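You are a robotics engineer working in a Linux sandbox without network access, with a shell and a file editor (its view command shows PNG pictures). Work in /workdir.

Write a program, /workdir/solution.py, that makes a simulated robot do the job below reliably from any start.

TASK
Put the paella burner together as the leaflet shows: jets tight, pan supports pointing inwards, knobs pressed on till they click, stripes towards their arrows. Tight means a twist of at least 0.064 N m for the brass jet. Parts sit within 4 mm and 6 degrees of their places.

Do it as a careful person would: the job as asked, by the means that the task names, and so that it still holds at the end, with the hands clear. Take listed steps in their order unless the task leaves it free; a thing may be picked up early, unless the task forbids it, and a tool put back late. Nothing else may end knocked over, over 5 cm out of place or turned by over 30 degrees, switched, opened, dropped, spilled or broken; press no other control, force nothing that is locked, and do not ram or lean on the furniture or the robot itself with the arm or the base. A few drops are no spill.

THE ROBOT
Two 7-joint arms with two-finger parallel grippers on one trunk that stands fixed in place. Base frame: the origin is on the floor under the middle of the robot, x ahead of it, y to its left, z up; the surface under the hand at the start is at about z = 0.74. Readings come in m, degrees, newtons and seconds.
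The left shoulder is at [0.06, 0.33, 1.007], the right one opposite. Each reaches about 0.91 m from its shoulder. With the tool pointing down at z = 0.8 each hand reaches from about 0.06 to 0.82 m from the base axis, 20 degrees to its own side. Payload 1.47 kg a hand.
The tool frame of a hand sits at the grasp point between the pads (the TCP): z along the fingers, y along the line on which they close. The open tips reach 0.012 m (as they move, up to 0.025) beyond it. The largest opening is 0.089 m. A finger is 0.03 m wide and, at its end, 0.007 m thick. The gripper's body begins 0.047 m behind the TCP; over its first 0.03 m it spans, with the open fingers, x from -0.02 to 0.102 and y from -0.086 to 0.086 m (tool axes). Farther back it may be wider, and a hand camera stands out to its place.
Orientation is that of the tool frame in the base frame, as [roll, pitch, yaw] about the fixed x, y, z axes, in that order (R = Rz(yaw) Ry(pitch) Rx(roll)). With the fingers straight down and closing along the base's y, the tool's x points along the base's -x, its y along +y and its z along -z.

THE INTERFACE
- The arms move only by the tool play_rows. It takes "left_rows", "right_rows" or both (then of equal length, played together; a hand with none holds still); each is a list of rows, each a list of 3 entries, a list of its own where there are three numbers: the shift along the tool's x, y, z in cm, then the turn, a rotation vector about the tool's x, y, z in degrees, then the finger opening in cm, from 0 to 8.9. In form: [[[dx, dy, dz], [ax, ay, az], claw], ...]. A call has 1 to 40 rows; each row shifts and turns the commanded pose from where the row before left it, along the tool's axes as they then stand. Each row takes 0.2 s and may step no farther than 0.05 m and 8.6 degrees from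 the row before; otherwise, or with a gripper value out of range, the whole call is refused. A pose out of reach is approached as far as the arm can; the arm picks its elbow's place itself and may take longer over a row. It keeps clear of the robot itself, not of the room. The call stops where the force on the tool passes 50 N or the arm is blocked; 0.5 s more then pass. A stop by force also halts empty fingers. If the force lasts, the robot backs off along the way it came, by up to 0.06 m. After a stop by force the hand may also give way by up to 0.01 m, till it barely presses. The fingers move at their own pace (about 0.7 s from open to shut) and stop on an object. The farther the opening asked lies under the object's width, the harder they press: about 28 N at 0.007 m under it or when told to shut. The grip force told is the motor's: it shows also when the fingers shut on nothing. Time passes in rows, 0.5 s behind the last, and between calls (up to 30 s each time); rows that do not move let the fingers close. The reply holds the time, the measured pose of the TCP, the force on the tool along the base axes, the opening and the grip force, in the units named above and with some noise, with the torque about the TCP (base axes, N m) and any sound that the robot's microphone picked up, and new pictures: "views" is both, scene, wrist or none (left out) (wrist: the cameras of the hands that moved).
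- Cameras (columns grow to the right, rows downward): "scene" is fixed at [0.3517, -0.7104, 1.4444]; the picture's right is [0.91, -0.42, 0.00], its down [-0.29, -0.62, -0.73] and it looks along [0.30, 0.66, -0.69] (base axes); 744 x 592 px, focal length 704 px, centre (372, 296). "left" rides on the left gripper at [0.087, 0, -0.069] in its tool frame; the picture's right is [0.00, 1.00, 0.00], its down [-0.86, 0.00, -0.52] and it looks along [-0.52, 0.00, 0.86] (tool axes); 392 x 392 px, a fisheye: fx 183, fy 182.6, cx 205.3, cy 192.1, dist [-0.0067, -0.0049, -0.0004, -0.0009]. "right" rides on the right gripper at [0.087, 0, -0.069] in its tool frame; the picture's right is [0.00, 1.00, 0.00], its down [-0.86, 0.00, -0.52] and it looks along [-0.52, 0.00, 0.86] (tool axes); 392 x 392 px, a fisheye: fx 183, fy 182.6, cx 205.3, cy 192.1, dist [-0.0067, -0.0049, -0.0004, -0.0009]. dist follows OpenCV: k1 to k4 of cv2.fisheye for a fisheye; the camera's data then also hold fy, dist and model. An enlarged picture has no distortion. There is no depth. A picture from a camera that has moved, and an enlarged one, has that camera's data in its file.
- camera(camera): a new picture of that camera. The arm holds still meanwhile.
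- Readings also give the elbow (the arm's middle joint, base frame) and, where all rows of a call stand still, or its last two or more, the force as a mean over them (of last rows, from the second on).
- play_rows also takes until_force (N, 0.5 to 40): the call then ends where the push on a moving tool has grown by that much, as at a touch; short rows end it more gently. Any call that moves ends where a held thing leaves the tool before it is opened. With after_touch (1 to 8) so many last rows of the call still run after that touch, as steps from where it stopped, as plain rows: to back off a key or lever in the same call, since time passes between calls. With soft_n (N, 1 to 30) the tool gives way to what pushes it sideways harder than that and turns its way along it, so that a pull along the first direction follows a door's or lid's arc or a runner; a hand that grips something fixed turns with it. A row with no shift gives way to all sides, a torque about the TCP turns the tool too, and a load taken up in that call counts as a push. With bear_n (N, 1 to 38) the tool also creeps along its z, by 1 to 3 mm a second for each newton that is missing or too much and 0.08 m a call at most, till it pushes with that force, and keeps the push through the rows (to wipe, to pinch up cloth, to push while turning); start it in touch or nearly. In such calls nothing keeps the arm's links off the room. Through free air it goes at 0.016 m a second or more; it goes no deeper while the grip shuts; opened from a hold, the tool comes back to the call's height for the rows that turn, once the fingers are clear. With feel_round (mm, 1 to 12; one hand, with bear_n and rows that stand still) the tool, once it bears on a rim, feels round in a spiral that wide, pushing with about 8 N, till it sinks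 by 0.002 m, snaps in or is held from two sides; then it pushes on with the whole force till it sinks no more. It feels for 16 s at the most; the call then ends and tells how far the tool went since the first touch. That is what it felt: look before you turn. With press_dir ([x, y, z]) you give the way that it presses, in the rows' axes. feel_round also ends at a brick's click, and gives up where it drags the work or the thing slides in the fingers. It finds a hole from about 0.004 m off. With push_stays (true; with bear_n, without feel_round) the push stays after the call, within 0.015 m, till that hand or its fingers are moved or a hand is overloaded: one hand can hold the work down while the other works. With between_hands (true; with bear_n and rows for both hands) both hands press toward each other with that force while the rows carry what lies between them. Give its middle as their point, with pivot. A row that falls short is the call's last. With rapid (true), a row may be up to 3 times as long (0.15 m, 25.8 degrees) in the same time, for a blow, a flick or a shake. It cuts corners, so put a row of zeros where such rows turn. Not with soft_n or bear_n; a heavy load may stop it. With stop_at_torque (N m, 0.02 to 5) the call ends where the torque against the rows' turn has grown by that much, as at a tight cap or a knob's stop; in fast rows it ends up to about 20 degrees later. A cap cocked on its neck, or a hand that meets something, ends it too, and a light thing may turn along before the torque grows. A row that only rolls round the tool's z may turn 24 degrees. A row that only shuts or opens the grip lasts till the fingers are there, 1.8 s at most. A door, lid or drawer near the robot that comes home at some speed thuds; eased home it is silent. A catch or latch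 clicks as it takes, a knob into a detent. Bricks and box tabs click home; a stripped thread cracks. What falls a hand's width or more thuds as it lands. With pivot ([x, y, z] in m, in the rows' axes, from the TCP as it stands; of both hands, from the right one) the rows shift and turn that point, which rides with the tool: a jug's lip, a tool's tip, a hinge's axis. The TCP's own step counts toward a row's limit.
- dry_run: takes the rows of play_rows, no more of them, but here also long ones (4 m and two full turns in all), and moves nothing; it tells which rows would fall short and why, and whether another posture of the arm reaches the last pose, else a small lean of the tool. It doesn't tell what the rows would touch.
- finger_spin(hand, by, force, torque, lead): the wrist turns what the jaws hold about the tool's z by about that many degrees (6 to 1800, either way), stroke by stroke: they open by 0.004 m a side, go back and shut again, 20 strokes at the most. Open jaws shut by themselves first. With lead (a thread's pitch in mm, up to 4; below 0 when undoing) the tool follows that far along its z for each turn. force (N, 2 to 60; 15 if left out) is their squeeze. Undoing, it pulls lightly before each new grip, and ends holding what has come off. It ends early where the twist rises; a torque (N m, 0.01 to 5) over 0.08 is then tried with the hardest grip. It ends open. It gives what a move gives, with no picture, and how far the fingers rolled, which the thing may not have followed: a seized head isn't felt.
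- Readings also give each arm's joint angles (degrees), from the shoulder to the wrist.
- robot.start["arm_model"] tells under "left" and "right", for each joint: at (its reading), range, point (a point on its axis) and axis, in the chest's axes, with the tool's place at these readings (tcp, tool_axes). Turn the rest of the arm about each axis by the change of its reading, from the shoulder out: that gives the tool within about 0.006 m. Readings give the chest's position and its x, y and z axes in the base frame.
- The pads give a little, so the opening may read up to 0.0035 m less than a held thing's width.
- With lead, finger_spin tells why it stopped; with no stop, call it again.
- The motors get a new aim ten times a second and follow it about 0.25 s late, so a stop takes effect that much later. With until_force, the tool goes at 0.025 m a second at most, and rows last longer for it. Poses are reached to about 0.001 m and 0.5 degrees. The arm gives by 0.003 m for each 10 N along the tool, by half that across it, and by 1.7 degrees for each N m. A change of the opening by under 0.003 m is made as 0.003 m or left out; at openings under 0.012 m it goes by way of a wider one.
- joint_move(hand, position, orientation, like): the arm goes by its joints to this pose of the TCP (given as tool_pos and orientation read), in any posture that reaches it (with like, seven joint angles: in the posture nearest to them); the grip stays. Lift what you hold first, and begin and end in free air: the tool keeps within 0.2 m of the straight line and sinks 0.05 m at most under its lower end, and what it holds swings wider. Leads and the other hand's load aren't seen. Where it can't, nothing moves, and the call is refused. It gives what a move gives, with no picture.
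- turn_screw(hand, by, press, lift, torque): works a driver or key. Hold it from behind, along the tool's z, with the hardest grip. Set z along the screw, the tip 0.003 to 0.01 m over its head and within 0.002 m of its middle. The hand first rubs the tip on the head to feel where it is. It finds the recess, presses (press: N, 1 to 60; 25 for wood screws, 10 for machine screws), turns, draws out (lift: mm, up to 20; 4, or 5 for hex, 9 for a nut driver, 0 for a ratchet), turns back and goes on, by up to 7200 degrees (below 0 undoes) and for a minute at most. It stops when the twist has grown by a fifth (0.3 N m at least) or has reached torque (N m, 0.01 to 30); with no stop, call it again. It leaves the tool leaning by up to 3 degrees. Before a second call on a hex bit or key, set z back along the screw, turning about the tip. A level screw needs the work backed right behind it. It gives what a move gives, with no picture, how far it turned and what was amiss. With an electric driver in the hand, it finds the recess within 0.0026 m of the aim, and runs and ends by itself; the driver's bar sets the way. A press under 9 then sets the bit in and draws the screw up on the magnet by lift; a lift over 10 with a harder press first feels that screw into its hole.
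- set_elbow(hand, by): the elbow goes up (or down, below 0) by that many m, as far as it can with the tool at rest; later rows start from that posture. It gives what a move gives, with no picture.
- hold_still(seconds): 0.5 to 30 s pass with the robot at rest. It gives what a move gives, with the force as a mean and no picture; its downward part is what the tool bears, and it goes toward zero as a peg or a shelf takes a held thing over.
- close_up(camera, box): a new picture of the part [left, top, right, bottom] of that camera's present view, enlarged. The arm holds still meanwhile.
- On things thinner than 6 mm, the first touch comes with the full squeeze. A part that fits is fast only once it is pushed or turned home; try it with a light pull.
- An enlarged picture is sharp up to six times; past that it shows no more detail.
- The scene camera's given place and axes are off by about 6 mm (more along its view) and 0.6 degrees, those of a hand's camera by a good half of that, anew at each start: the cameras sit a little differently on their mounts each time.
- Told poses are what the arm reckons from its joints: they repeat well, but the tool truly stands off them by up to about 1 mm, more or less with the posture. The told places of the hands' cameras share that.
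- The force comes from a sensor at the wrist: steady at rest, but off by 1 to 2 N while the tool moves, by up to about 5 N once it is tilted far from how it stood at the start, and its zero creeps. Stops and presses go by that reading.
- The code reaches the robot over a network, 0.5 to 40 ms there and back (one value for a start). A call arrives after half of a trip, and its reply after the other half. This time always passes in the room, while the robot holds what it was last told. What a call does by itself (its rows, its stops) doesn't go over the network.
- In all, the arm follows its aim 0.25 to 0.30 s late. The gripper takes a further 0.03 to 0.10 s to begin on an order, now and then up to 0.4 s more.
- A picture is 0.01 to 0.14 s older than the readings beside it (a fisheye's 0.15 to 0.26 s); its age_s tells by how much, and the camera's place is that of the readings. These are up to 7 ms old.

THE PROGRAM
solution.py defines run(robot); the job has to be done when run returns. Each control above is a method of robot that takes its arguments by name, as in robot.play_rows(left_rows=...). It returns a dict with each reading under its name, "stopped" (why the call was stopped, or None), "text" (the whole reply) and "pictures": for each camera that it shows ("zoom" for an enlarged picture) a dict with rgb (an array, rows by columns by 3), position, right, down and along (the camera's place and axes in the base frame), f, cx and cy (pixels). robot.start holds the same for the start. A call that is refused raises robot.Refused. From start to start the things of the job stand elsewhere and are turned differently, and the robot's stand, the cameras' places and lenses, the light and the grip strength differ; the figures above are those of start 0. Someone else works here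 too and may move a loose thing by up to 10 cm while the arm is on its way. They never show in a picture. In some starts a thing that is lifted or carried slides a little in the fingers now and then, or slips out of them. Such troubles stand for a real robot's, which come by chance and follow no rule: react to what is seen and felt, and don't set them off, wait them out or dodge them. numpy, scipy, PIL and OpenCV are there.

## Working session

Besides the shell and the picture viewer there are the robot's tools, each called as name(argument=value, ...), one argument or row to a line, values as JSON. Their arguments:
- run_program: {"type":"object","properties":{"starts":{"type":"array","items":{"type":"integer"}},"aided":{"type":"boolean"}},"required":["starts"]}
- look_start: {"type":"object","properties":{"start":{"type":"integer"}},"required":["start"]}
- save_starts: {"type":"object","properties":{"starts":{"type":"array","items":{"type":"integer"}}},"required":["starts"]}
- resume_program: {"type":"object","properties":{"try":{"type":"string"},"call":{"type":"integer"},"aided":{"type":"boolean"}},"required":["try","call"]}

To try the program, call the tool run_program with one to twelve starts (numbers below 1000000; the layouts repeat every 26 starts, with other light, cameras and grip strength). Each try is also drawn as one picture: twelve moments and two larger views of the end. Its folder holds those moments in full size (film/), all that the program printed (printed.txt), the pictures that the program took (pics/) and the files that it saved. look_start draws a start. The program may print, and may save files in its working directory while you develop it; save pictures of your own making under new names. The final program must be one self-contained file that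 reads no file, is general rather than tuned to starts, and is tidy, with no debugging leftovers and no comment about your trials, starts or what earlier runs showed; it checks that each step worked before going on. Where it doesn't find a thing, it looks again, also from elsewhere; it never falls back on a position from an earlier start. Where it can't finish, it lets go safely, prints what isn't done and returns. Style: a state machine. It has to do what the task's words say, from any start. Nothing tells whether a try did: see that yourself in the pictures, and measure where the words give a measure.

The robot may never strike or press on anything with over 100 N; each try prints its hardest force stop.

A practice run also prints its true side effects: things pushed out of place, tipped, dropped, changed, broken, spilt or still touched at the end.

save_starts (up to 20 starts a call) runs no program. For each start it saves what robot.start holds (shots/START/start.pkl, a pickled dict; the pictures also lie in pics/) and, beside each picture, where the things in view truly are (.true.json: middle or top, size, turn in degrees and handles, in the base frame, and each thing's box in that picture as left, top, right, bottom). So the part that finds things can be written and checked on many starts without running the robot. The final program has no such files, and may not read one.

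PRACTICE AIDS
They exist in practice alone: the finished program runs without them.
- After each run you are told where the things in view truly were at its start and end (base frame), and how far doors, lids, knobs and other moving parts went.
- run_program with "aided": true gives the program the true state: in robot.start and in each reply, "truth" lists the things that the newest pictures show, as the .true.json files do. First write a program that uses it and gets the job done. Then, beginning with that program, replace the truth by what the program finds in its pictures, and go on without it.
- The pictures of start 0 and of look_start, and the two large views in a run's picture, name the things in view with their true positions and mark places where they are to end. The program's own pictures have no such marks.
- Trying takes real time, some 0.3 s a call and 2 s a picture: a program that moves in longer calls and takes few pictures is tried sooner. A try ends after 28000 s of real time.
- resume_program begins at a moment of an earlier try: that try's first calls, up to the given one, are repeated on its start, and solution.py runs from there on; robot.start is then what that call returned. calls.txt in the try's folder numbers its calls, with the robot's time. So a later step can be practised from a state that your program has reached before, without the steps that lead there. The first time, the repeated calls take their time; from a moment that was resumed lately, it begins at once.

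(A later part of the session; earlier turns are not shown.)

```bash
cd /workdir; ls; wc -l src/*.py; cat build.sh
```

```text
__pycache__
build.sh
ctx.sh
dims.py
lg.py
mont.py
off.py
old
par.sh
pics
plan_test.py
runs
shots
show.sh
solution.py
src
start0
sv.py
truth.py
v
    89 src/a_geometry.py
   146 src/b_shapes.py
   234 src/c_views.py
   138 src/d_parts.py
   251 src/e_arm.py
   231 src/f_finding.py
   220 src/g_bench.py
   126 src/h_grasps.py
   199 src/i_planning.py
   275 src/j_assembly.py
    83 src/z_rec.py
  1992 total
#!/bin/bash
cd /workdir; if [ "$1" = final ]; then cat src/[a-y]_*.py > solution.py; else cat src/[a-z]_*.py > solution.py; fi; python -m py_compile solution.py && python -m pyflakes solution.py 2>/dev/null | head
```

```bash
cd /workdir; cat src/j_assembly.py
```

```text
# ----------------------------------------------------------------------------------------------
# The state machine.
# ----------------------------------------------------------------------------------------------

# How high over its seat a part is when it first meets it.
ENTRY = {"jet": 11.0, "collar": 34.0, "small ring": 10.0, "large ring": 10.0, "support": 24.0, "knob": 7.3}
JET_LEAD = 1.0
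JET_TORQUES = (0.10, 0.12)
KNOB_FORCES = (14.0, 22.0, 30.0, 38.0)
MOST_MOVES, MOST_SETBACKS = 70, 25


class Assembly:
    """Each state is a method that does one step, checks it and returns the state to go on with."""

    def __init__(self, robot):
        self.robot, self.bench = robot, Bench()
        self.arms = [Arm(robot, "left"), Arm(robot, "right")]
        self.move = None        # the move under way
        self.part = None        # the part to look at
        self.lost_at = None     # where a missing part was last
        self.moves = self.setbacks = self.searches = self.tries = 0

    def run(self):
        state = self.locate_stand
        while state:
            try:
                state = state()
            except (Setback, self.robot.Refused) as trouble:
                print(f"Setback: {trouble}.")
                self.setbacks += 1
                state = self.recover if self.setbacks <= MOST_SETBACKS else self.finish if state != self.finish else None

    def use(self, arm):
        """An arm, with the other one out of its way."""
        self.arms[arm is self.arms[0]].park()
        return arm

    def arm_for(self, place):
        return self.use(min(self.arms, key=lambda arm: np.linalg.norm((arm.shoulder - place)[:2])))

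    def overview(self, x, y):
        return self.arm_for(np.array([x, y, TABLE_LEVEL])).overview(x, y)

    # Getting to know the bench

    def locate_stand(self):
        for arm in reversed(self.arms):
            arm.park()
        for x, y in ((600, 50), (700, 200), (700, -150), (520, 300), (520, -300)):
            self.bench.stand = find_stand(self.overview(x, y))
            if self.bench.stand is not None:
                return self.calibrate
        print("The burner stand is nowhere to be seen.")
        return self.finish

    def calibrate(self):
        """Learn from the stand how each camera sits on its hand, and how the arms' reckonings differ."""
        for arm in self.arms:
            views = []
            for side_angle, x, distance in ((-115, -105, 190), (-40, -70, 220), (20, -110, 160), (115, -105, 190)):
                point = apply(self.bench.stand, (x, 0, 25))
                tool = arm.viewpoint(point, side_angle, distance)
                views += [] if tool is None else [self.use(arm).look_from(tool, point, 85.0)]
            stand, correction = calibrate(views, SHAPES["stand"], self.bench.stand)
            if agreement(views, SHAPES["stand"], stand)[0] < 0.45:
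                self.bench.stand = None
                raise Setback("the close pictures do not match the stand")
            arm.mount = arm.mount @ correction
            if arm is self.arms[0]:
                self.bench.stand = stand
            else:
                arm.bias += (self.bench.stand - stand)[:3, 3]
        return self.survey

    def survey(self):
        (x, y, _), views = self.bench.stand[:3, 3], []
        for side in (-1, 1):
            views += [self.overview(x + ahead, y + 325 * side) for ahead in (-80, 50)]
            self.bench.read_board(views[-2:])
        self.bench.read_leaflet(views)
        self.bench.read_parts(views)
        return self.choose

    def search(self):
        """Look for missing parts: where one was last, then all over the bench, from other places each time."""
        (x, y, _), self.searches = self.bench.stand[:3, 3], self.searches + 1
        offset = 45.0 * toward(137.0 * self.searches)
        places = [(x + ahead, y + aside, 0) for aside in (-330, 0, 330) for ahead in (-130, 30)]
        if self.lost_at is not None:
            places, self.lost_at = [self.lost_at, self.lost_at - 2 * offset], None
        self.bench.read_parts([self.overview(*(place + offset)[:2]) for place in places])
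        return self.choose

    def choose(self):
        if self.bench.next_seat() is None:
            return self.final_check
        kind = self.bench.next_seat()[0]
        parts = [part for part in self.bench.loose() if part.kind == kind]
        self.move = next_move(self.bench, self.arms) if parts and self.lost_at is None else None
        unstudied = [part for part in parts if part.studied_by is None]
        if self.moves >= MOST_MOVES:
            return self.finish
        if self.lost_at is None and unstudied and (self.move is None or self.move.part.kind != kind):
            self.part, self.move = unstudied[0], None
            return self.study
        if self.move is None:
            return self.search if self.searches < 5 else self.finish
        self.part = self.move.part
        return self.pick if self.part.studied_by is self.move.arm else self.study

    def study(self):
        part = self.part
        arm = self.use(self.move.arm) if self.move else self.arm_for(part.middle)
        self.moves += 0.2
        frame = self.bench.read_closely(arm.study(part.shape, part.frame, self.bench.standing(part)), part)
        if frame is None:
            self.bench.mistaken.append(part.middle)
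            self.lose(part, part.middle)
        else:
            part.frame, part.studied_by = frame, arm
        return self.choose

    def lose(self, part, place):
        part.put(None)
        self.lost_at = place

    # Moving a part

    def pick(self):
        arm, part, grasp = self.use(self.move.arm), self.move.part, self.move.grasp
        goal = self.move.source @ grasp.frame
        self.moves, self.tries, part.studied_by = self.moves + 1, 0, None
        part.failed.append(grasp)
        arm.travel(above(goal, 60.0), grasp.opening)
        arm.lower(goal, entry=20.0)
        if arm.tool[2, 3] > goal[2, 3] + 3.0:
            raise Setback(f"the hand met something on its way down to the {part.kind}")
        arm.grip(0.0)
        if not -3.5 < arm.width - grasp.width < grasp.play - 3.0:
            raise Setback(f"the fingers did not close on the {part.kind}")
        arm.load = [(part.shape, inverse(grasp.frame))]
        if arm.feel_to(above(arm.tool, 35.0), force=9.0):
            raise Setback(f"the {part.kind} does not come free")
        self.searches = 0
        return self.carry

    def carry(self):
        """Bring the part over its target, and see how it sits in the fingers and where the stand is."""
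        arm, part, target = self.move.arm, self.move.part, self.move.target
        arm.travel(target @ inverse(arm.load[0][1]))
        if np.linalg.norm((target - self.bench.stand)[:2, 3]) > 170.0:
            arm.settle()
        else:
            arm.feel_to(self.hover())
            arm.settle()
            self.move = self.move._replace(target=self.measure_stand() @ inverse(self.bench.stand) @ target)
        self.measure_hold()
        return self.place

    def hover(self):
        return above(self.move.target @ inverse(self.move.arm.load[0][1]), 64.0)

    def measure_stand(self):
        """The stand's pose as the arm sees it from where it hovers."""
        arm, stand, shape = self.move.arm, self.bench.stand, SHAPES["stand"]
        point = apply(self.move.target, self.move.grasp.frame[:3, 3] * (1, 1, 0))
        others = self.bench.standing(self.move.part)[1:]
        views = [arm.look(point + 15.0 * EZ, 70.0)]
        seen = refine(views, shape, stand, STAND_FREEDOM, others)
        if agreement(views, shape, seen, others)[0] < 0.4:
            raise Setback("the stand is not where it was")
        return seen

    def measure_hold(self):
        arm, part = self.move.arm, self.move.part
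        frame = arm.tool @ arm.load[0][1]
        views = [arm.look(middle_of(part.shape, frame), min(part.shape.reach + 12.0, 80.0), past_load=False)]
        (x, y, z), zero = arm.tool[:3, :3].T, np.zeros(3)
        frame = refine(views, part.shape, frame, [[*x, *zero], [*0.3 * y, *zero], [*3 * z, *zero], [*zero, *2 * y]])
        arm.load = [(part.shape, inverse(arm.tool) @ frame)]

    def bring_down(self, target, seated):
        """Lower the held part to a pose, and feel it in if that is a seat. True if it got there."""
        arm, kind = self.move.arm, self.move.part.kind
        goal = target @ inverse(arm.load[0][1])
        entry = ENTRY[kind] if seated or kind == "support" and target[2, 2] > 0.9 else 0.0
        near = min(5.5, entry - 3.0) if entry else 5.5
        arm.lower(goal, entry, beyond=3.0)
        for options in ({}, {"feel_round": 4.0}):
            if near < arm.tool[2, 3] - goal[2, 3] < entry + 8.0:
                arm.bear(6.0, **options)
        return arm.tool[2, 3] - goal[2, 3] <= near

    def release(self):
        arm, part = self.move.arm, self.move.part
        part.put(tidy(part.kind, arm.tool @ arm.load[0][1]))
        arm.let_go(self.move.grasp.opening)

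    def place(self):
        kind = self.move.part.kind
        if not self.bring_down(self.move.target, self.move.fits):
            self.move.arm.ease()
            self.tries += 1
            if self.tries < 3 and (self.move.fits or kind == "support"):
                return self.carry
            raise Setback(f"the {kind} does not go down to its place")
        if self.move.fits and kind == "knob":
            return self.press
        self.release()
        return self.choose if not self.move.fits else self.tighten if kind == "jet" else self.inspect

    def press(self):
        if not any(self.move.arm.bear(force) for force in KNOB_FORCES):
            raise Setback("the knob did not click")
        self.release()
        return self.inspect

    def tighten(self):
        arm = self.move.arm
        arm.move([pose((*self.move.target[:2, 3], arm.tool[2, 3]), arm.tool[:3, :3])])
        for torque in JET_TORQUES:
            for _ in range(4):
                arm.reply = self.robot.finger_spin(hand=arm.side, by=1800, lead=JET_LEAD, torque=torque)
                if "twist" in (arm.reply["stopped"] or ""):
                    break
            else:
                raise Setback("the jet does not get tight")
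        return self.inspect

    def inspect(self):
        arm, part, (_, number) = self.move.arm, self.move.part, self.bench.next_seat()
        part.put(self.bench.seat(part.kind, number))
        part.seat = number
        if not self.bench.confirm(arm.study(part.shape, part.frame, self.bench.standing(part)), part):
            part.seat = None
            raise Setback(f"the {part.kind} is not seen to sit in its seat")
        return self.choose

    # Ending

    def recover(self):
        """Put back what is held, open the hands, and go on from what is to be seen."""
        for arm in self.arms:
            if arm.load and arm.width < 4.0:
                arm.load = []
                self.lose(self.move.part, arm.tool[:3, 3])
            elif arm.load:
                goal = self.move.source @ inverse(arm.load[0][1])
                if np.linalg.norm((goal - arm.tool)[:2, 3]) > 8.0:
                    arm.travel(goal)
                self.bring_down(self.move.source, False)
                failed = self.move.part.failed
                self.release()
                self.move.part.failed = failed
            elif arm.opening == 0.0:
                arm.let_go(self.move.grasp.opening)
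            arm.rise()
        return self.locate_stand if self.bench.stand is None else self.choose

    def final_check(self):
        return self.finish

    def finish(self):
        for arm in self.arms:
            arm.park()
        undone = [f"{len(self.bench.vacant(kind))} x {kind}" for kind in STEPS if self.bench.vacant(kind)]
        print("Not fitted: " + ", ".join(undone) + "." if undone else "The burner is put together.")
        return None


def run(robot):
    Assembly(robot).run()
```

```bash
cd /workdir; cat src/a_geometry.py src/b_shapes.py src/d_parts.py
```

```text
import contextlib
import functools
import itertools
from typing import NamedTuple

import cv2
import numpy as np
from scipy import ndimage
from scipy.spatial import ConvexHull, cKDTree
from scipy.spatial.transform import Rotation

# ----------------------------------------------------------------------------------------------
# Geometry. Lengths are in millimetres, angles in degrees, poses are 4 x 4 matrices.
# ----------------------------------------------------------------------------------------------

EX, EY, EZ = np.eye(3)


def unit(v):
    v = np.asarray(v, float)
    return v / np.maximum(np.linalg.norm(v, axis=-1, keepdims=True), 1e-12)


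def wrap(angle):
    return (angle + 180.0) % 360.0 - 180.0


def heading(v):
    return float(np.degrees(np.arctan2(v[1], v[0])))


def toward(angle):
    return np.array([np.cos(np.radians(angle)), np.sin(np.radians(angle)), 0.0])


def angle_between(a, b):
    return float(np.degrees(np.arccos(np.clip(unit(a) @ unit(b), -1.0, 1.0))))


def rotation(vector):
    return cv2.Rodrigues(np.radians(np.asarray(vector, float)))[0]


def rotation_vector(matrix):
    return Rotation.from_matrix(matrix).as_rotvec(degrees=True)


def pose(position=(0, 0, 0), turn=None):
    result = np.eye(4)
    result[:3, 3] = position
    if turn is not None:
        result[:3, :3] = turn
    return result


def shift(x=0.0, y=0.0, z=0.0):
    return pose((x, y, z))


def spin(axis, angle):
    return pose(turn=rotation(axis * angle))


def inverse(frame):
    return pose(-frame[:3, :3].T @ frame[:3, 3], frame[:3, :3].T)


def apply(frame, points):
    return np.asarray(points, float) @ frame[:3, :3].T + frame[:3, 3]


def swing(a, b):
    """The shortest rotation that takes direction a to direction b."""
    return rotation(unit(np.cross(a, b)) * angle_between(a, b))


def pointing_down(position, head, lean=0.0):
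    """A tool pose with the camera towards `head`; a positive lean raises the camera's side."""
    return pose(position) @ spin(EZ, head) @ spin(EY, -lean) @ spin(EX, 180.0)


def split_turn(turn):
    """A tool orientation as a horizontal lean vector and the heading before that lean."""
    lean = swing(-EZ, turn[:, 2])
    return rotation_vector(lean), heading(lean.T @ turn[:, 0])


def join_turn(lean, head):
    return rotation(lean) @ pointing_down((0, 0, 0), head)[:3, :3]


# ----------------------------------------------------------------------------------------------
# Shapes: unions of convex pieces, with the edges that they show to a camera.
# ----------------------------------------------------------------------------------------------

class Shape:
    """A rigid body in its own frame. It serves to match pictures and to keep clear of things."""

    def __init__(self):
        self.pieces = []        # (planes, centre, radius) of each convex piece
        self.hulls = []         # the corners of each convex piece
        self.lines = []         # straight edges as pairs of points
        self.lathes = []        # (frame, profile) of round pieces
        self.hoops = []         # (radius, tube radius, height) of bent tubes

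    def hull(self, corners):
        planes = np.unique(ConvexHull(corners).equations.round(5), axis=0)
        centre = (corners.min(0) + corners.max(0)) / 2
        self.pieces.append((planes, centre, np.linalg.norm(corners - centre, axis=1).max()))
        self.hulls.append(corners)
        return self

    def corners(self):
        return np.vstack(self.hulls)

    def reach(self):
        """Half the body's greatest extent."""
        return np.ptp(self.corners, axis=0).max() / 2

    def inside(self):
        """Points spread through the body."""
        return np.vstack([hull.mean(0) + k * (hull - hull.mean(0)) for hull in self.hulls for k in (0.5, 0.85)])

    def mark(self, corners, frame=np.eye(4)):
        """A flat, closed outline that has no body."""
        corners = apply(frame, corners)
        self.lines += list(zip(corners, np.roll(corners, -1, 0)))
        return self

    def prism(self, outline, low, high, frame=np.eye(4), edges=True):
        below, above = (apply(frame, [(x, y, z) for x, y in outline]) for z in (low, high))
        self.hull(np.vstack([below, above]))
        if edges:
            self.mark(below).mark(above).lines.extend(zip(below, above))
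        return self

    def box(self, x, y, z, frame=np.eye(4), edges=True):
        return self.prism([(x[0], y[0]), (x[1], y[0]), (x[1], y[1]), (x[0], y[1])], *z, frame, edges)

    def lathe(self, profile, frame=np.eye(4), edges=True, solid=True):
        """A round piece about z, from (radius, height) pairs in rising order."""
        profile = np.array(profile, float)
        around = np.radians(np.arange(0, 360, 360 / (16 if profile[:, 0].max() < 30 else 48)))
        for pair in zip(profile, profile[1:]) if solid else ():
            if pair[1][1] > pair[0][1]:
                self.hull(apply(frame, [(r * np.cos(a), r * np.sin(a), z) for r, z in pair for a in around]))
        if edges:
            self.lathes.append((frame, profile))
        return self

    def hoop(self, radius, tube, height):
        section = [(tube * np.cos(a), tube * np.sin(a)) for a in np.radians(np.arange(0, 360, 45))]
        for a in range(0, 360, 15):
            self.hull(np.array([toward(b) * (radius + r) + EZ * (height + z)
                                  for b in (a, a + 15) for r, z in section]))
        self.hoops.append((radius, tube, height))
        return self

    def edges(self, eye, spacing):
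        """Points and tangents along all edges and outlines as seen from `eye`, hidden or not."""
        lines, points, tangents = list(self.lines), [], []

        def circle(radius):
            count = max(12, int(2 * np.pi * radius / spacing))
            a = np.arange(count) * 2 * np.pi / count
            return np.c_[np.cos(a), np.sin(a), 0 * a], np.c_[-np.sin(a), np.cos(a), 0 * a]

        for frame, profile in self.lathes:
            seen_from = apply(inverse(frame), eye)
            for r, z in profile:
                out, along = circle(r)
                points.append(apply(frame, out * r + EZ * z))
                tangents.append(along @ frame[:3, :3].T)
            for (r0, z0), (r1, z1) in zip(profile, profile[1:]):
                if z1 - z0 > spacing:
                    cosine = (r0 + (r1 - r0) * (seen_from[2] - z0) / (z1 - z0)) / max(np.hypot(*seen_from[:2]), 1e-6)
                    for side in (-1, 1) if abs(cosine) < 1 else ():
                        out = toward(heading(seen_from) + side * np.degrees(np.arccos(cosine)))
                        lines.append(apply(frame, [out * r0 + EZ * z0, out * r1 + EZ * z1]))
        for radius, tube, height in self.hoops:
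            out, along = circle(radius)
            middle = out * radius + EZ * height
            across = unit(np.cross(along, eye - middle))
            points += [middle + tube * across, middle - tube * across]
            tangents += [along, along]
        for a, b in lines:
            length = np.linalg.norm(b - a)
            count = max(1, int(length / spacing))
            steps = (np.arange(count) + 0.5) / count
            inset = min(0.8 / max(length, 1e-6), 0.3)
            points.append(a + np.outer(inset + steps * (1 - 2 * inset), b - a))
            tangents.append(np.tile(unit(b - a), (count, 1)))
        return np.vstack(points), np.vstack(tangents)

    def hides(self, points, eye, swell=-0.25):
        """Which points this shape hides from `eye`, if it were thicker by `swell`."""
        hidden = np.zeros(len(points), bool)
        rays = eye - points
        lengths = (rays ** 2).sum(1)
        for planes, centre, radius in self.pieces:
            closest = np.clip(((centre - points) * rays).sum(1) / lengths, 0, 1)
            miss = np.linalg.norm(points + closest[:, None] * rays - centre, axis=1)
            near = np.flatnonzero((miss < radius + 2 * max(swell, 0)) & ~hidden)
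            if near.size:
                outside = points[near] @ planes[:, :3].T + planes[:, 3] - swell
                slope = rays[near] @ planes[:, :3].T
                crossing = -outside / np.where(np.abs(slope) < 1e-9, 1e-9, slope)
                enter = np.where(slope <= -1e-9, crossing, 0).max(1).clip(0)
                leave = np.where(slope > -1e-9, crossing, 1).min(1).clip(None, 1)
                hidden[near] = enter < leave
        return hidden

    def gap(self, points, limit=30.0):
        """About how near the points come to this shape (below 0 inside it), up to `limit`."""
        low, high = points.min(0), points.max(0)
        for planes, centre, radius in self.pieces:
            if np.linalg.norm(centre - np.clip(centre, low, high)) < radius + max(limit, 0):
                near = points[((points - centre) ** 2).sum(1) < (radius + max(limit, 0)) ** 2]
                if len(near):
                    limit = min(limit, (near @ planes[:, :3].T + planes[:, 3]).max(1).min())
        return limit


def skin(hulls, spacing):
    """Points all over the surfaces of some convex pieces."""
    points = []
    for corners in hulls:
        for a, b, c in corners[ConvexHull(corners).simplices]:
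            count = int(np.ceil(max(np.linalg.norm([b - a, c - a, c - b], axis=1)) / spacing * 2))
            points += [a + ((b - a) * i + (c - a) * j) / count for i in range(count + 1) for j in range(count + 1 - i)]
    points = np.vstack([*hulls, points])
    return points[np.unique((points / spacing).round(), axis=0, return_index=True)[1]]


# ----------------------------------------------------------------------------------------------
# The burner kit. The stand's origin is on the table under the dish's middle, its x axis points
# away from the valve block. A part's origin is on its underside, its z axis is up when fitted.
# ----------------------------------------------------------------------------------------------

TABLE_LEVEL = 740.0
BOARD_THICKNESS = 10.0
DISH_FLOOR, STUD_TOP, BLOCK_TOP, SPINDLE_TOP, SOCKET_TOP, RING_BED = 20.0, 31.0, 37.0, 45.5, 44.0, 44.0
RING_RADIUS = {"small ring": 45.0, "large ring": 92.0}
STUDS = [shift(-45.0, 0, DISH_FLOOR), shift(-92.0, 0, DISH_FLOOR)]
SPINDLES = [shift(-153.0, y, BLOCK_TOP) for y in (32.0, -32.0)]
SOCKETS = [spin(EZ, angle) @ shift(117.0, 0, DISH_FLOOR) for angle in (45, -45, 135, -135)]
HOLDERS = [shift(x, y, BOARD_THICKNESS) @ spin(EZ, -90) for x in (45.0, 115.0) for y in (30.0, -90.0)]


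def stand_shape():
    shape = Shape().lathe([(134.6, 8), (134.6, DISH_FLOOR)], edges=False)
    shape.lathe([(134.6, 26.5)], solid=False).lathe([(131.7, DISH_FLOOR), (131.7, 26.7)], solid=False)
    for a in range(0, 360, 15):
        shape.prism([toward(b)[:2] * r for b in (a, a + 15) for r in (133, 134.6)], 8, 26.5, edges=False)
    shape.box((-180.8, -125.1), (-59.8, 59.8), (0, BLOCK_TOP), edges=False)
    shape.mark([(-180.8, -59.8, 37), (-125.1, -59.8, 37), (-125.1, 59.8, 37), (-180.8, 59.8, 37)])
    shape.box((-159, -147), (-90, -59), (16, 30), edges=False)
    for stud in STUDS:
        shape.lathe([(2.9, 0), (2.9, 9.2), (2.1, STUD_TOP - DISH_FLOOR)], stud)
    for spindle in SPINDLES:
        shape.lathe([(2.7, 0), (2.7, SPINDLE_TOP - BLOCK_TOP)], spindle)
        shape.mark([(17.5, 0, 0.2), (26.4, -4.3, 0.2), (26.4, 4.3, 0.2)], spindle)
    for socket in SOCKETS:
        shape.box((-12.2, 12.2), (-9.2, 9.2), (0, 24), socket)
        shape.mark([(-8.3, -5.2, 24), (8.3, -5.2, 24), (8.3, 5.2, 24), (-8.3, 5.2, 24)], socket)
    for radius, angle in ((45, 50), (45, -50), (92, 75), (92, -75)):
        saddle = spin(EZ, angle) @ shift(x=radius)
        shape.box((-15.8, 15.8), (-4.6, 4.6), (DISH_FLOOR, 43.5), saddle)
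        for s in (1, -1):
            shape.prism([(s * 11.2, 43.5), (s * 15.8, 43.5), (s * 15.8, 57), (s * 11.2, 52.3)], -4.6, 4.6,
                        saddle @ spin(EX, 90))
    return shape


def board_shape():
    return Shape().box((-160, 160), (-135, 135), (0, BOARD_THICKNESS))


def with_holders(shape):
    for holder in HOLDERS:
        shape.box((-12.5, 12.5), (-9.5, 9.5), (0, 30), holder)
    return shape


def block_shape(radius):
    """A ring's brass block. It lies towards -x, with its hole underneath."""
    return Shape().box((-radius - 11.8, -radius + 11.8), (-19, 19), (0, 22))


def collar_shape():
    shape = Shape().lathe([(12, 0), (12, 24)])
    return shape.lathe([(8.7, 0)], solid=False).lathe([(8.7, 24)], solid=False)


def knob_shape():
    """The stripe lies towards +x."""
    shape = Shape().lathe([(15, 0), (15, 9)]).box((-14, 14), (-4.8, 4.8), (9, 24))
    return shape.mark([(1.8, -1.65, 24.1), (13.7, -1.65, 24.1), (13.7, 1.65, 24.1), (1.8, 1.65, 24.1)])


def support_shape():
    """The arm points towards -x."""
    shape = Shape().box((-7.7, 7.7), (-4.7, 4.7), (0, 76))
    return shape.prism([(-7.7, 56), (-7.7, 75.7), (-55.5, 75), (-55.5, 65.5)], -4.7, 4.7, spin(EX, 90))


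SHAPES = {
    "stand": stand_shape(),
    "jet": Shape().lathe([(7.8, 0), (7.8, 20), (4.75, 22), (4.6, 33.6)]),
    "collar": collar_shape(),
    **{kind: block_shape(radius).hoop(radius, 9.0, 9.0) for kind, radius in RING_RADIUS.items()},
    "support": support_shape(),
    "knob": knob_shape(),
    "board": board_shape(),
    "rack": with_holders(board_shape()),
}
COLLAR_TOP = Shape().lathe([(12, 0), (12, 24)], edges=False).lathe([(12, 24)]).lathe([(8.7, 24)])
HOOPS = {kind: Shape().hoop(radius, 9.0, 9.0) for kind, radius in RING_RADIUS.items()}
BLOCKS = {kind: block_shape(radius) for kind, radius in RING_RADIUS.items()}
HOLDER_BLOCKS = with_holders(Shape())


@functools.lru_cache(maxsize=None)
def part_skin(kind):
    return skin(SHAPES[kind].hulls, 5.0)


def resting(kind, *turns):
    """A part's poses when it is turned in these ways and rests on a level floor, over the origin."""
    clouds = [apply(turn, SHAPES[kind].corners) for turn in turns]
    return [shift(*-(cloud.min(0) + cloud.max(0))[:2] / 2, -cloud[:, 2].min()) @ turn for cloud, turn in zip(clouds, turns)]


# The usual rests of the small parts. A round part that lies on its side is taken to have its x axis up.
RESTS = {
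    "jet": resting("jet", shift(), spin(EY, -90)),
    "collar": resting("collar", shift(), spin(EY, -90)),
    "knob": resting("knob", shift(), spin(EX, 124), spin(EX, -124), spin(EX, 180)),
    "support": resting("support", spin(EX, 90), spin(EX, -90), spin(EY, 90)),
}
ROUND = ("jet", "collar")
UPSIDE_DOWN = shift(z=22.0) @ spin(EX, 180.0)      # a ring that lies on its block


# ----------------------------------------------------------------------------------------------
# The gripper, in the tool frame.
# ----------------------------------------------------------------------------------------------

PAD_HALF_WIDTH = 15.5


def tip_length(opening):
    """How far the finger tips reach beyond the grasp point."""
    return 12.0 + 55.0 * (np.sqrt(1 - ((opening - 18.0) / 110.0) ** 2) - 0.7644)


@functools.lru_cache(maxsize=64)
def gripper_shape(opening, camera=False):
    half, tip = opening / 2, tip_length(opening)
    shape = Shape()
    for s in (1, -1):
        shape.box((-PAD_HALF_WIDTH, PAD_HALF_WIDTH), (s * half, s * (half + 7)), (tip - 38, tip))
        shape.box((-8, 8), (s * (half + 7), s * (half + 14.5)), (tip - 40, tip - 7))
        link = [(half + 3, tip - 40), (half + 16, tip - 38), (half + 43, tip - 70), (half + 43, tip - 84), (20, -85)]
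        shape.prism([(s * y, z) for y, z in link], -11, 11, pose(turn=np.c_[EY, EZ, EX]))
    shape.prism([(-22, -47), (22, -47), (38, -150), (-38, -150)], -52, 52, spin(EX, 90))
    shape.box((-55, -33), (-25, 25), (-120, -80))
    if camera:
        shape.prism([(72, -75), (92, -63), (108, -86), (88, -98)], -13, 13, spin(EX, 90))
    return shape
```

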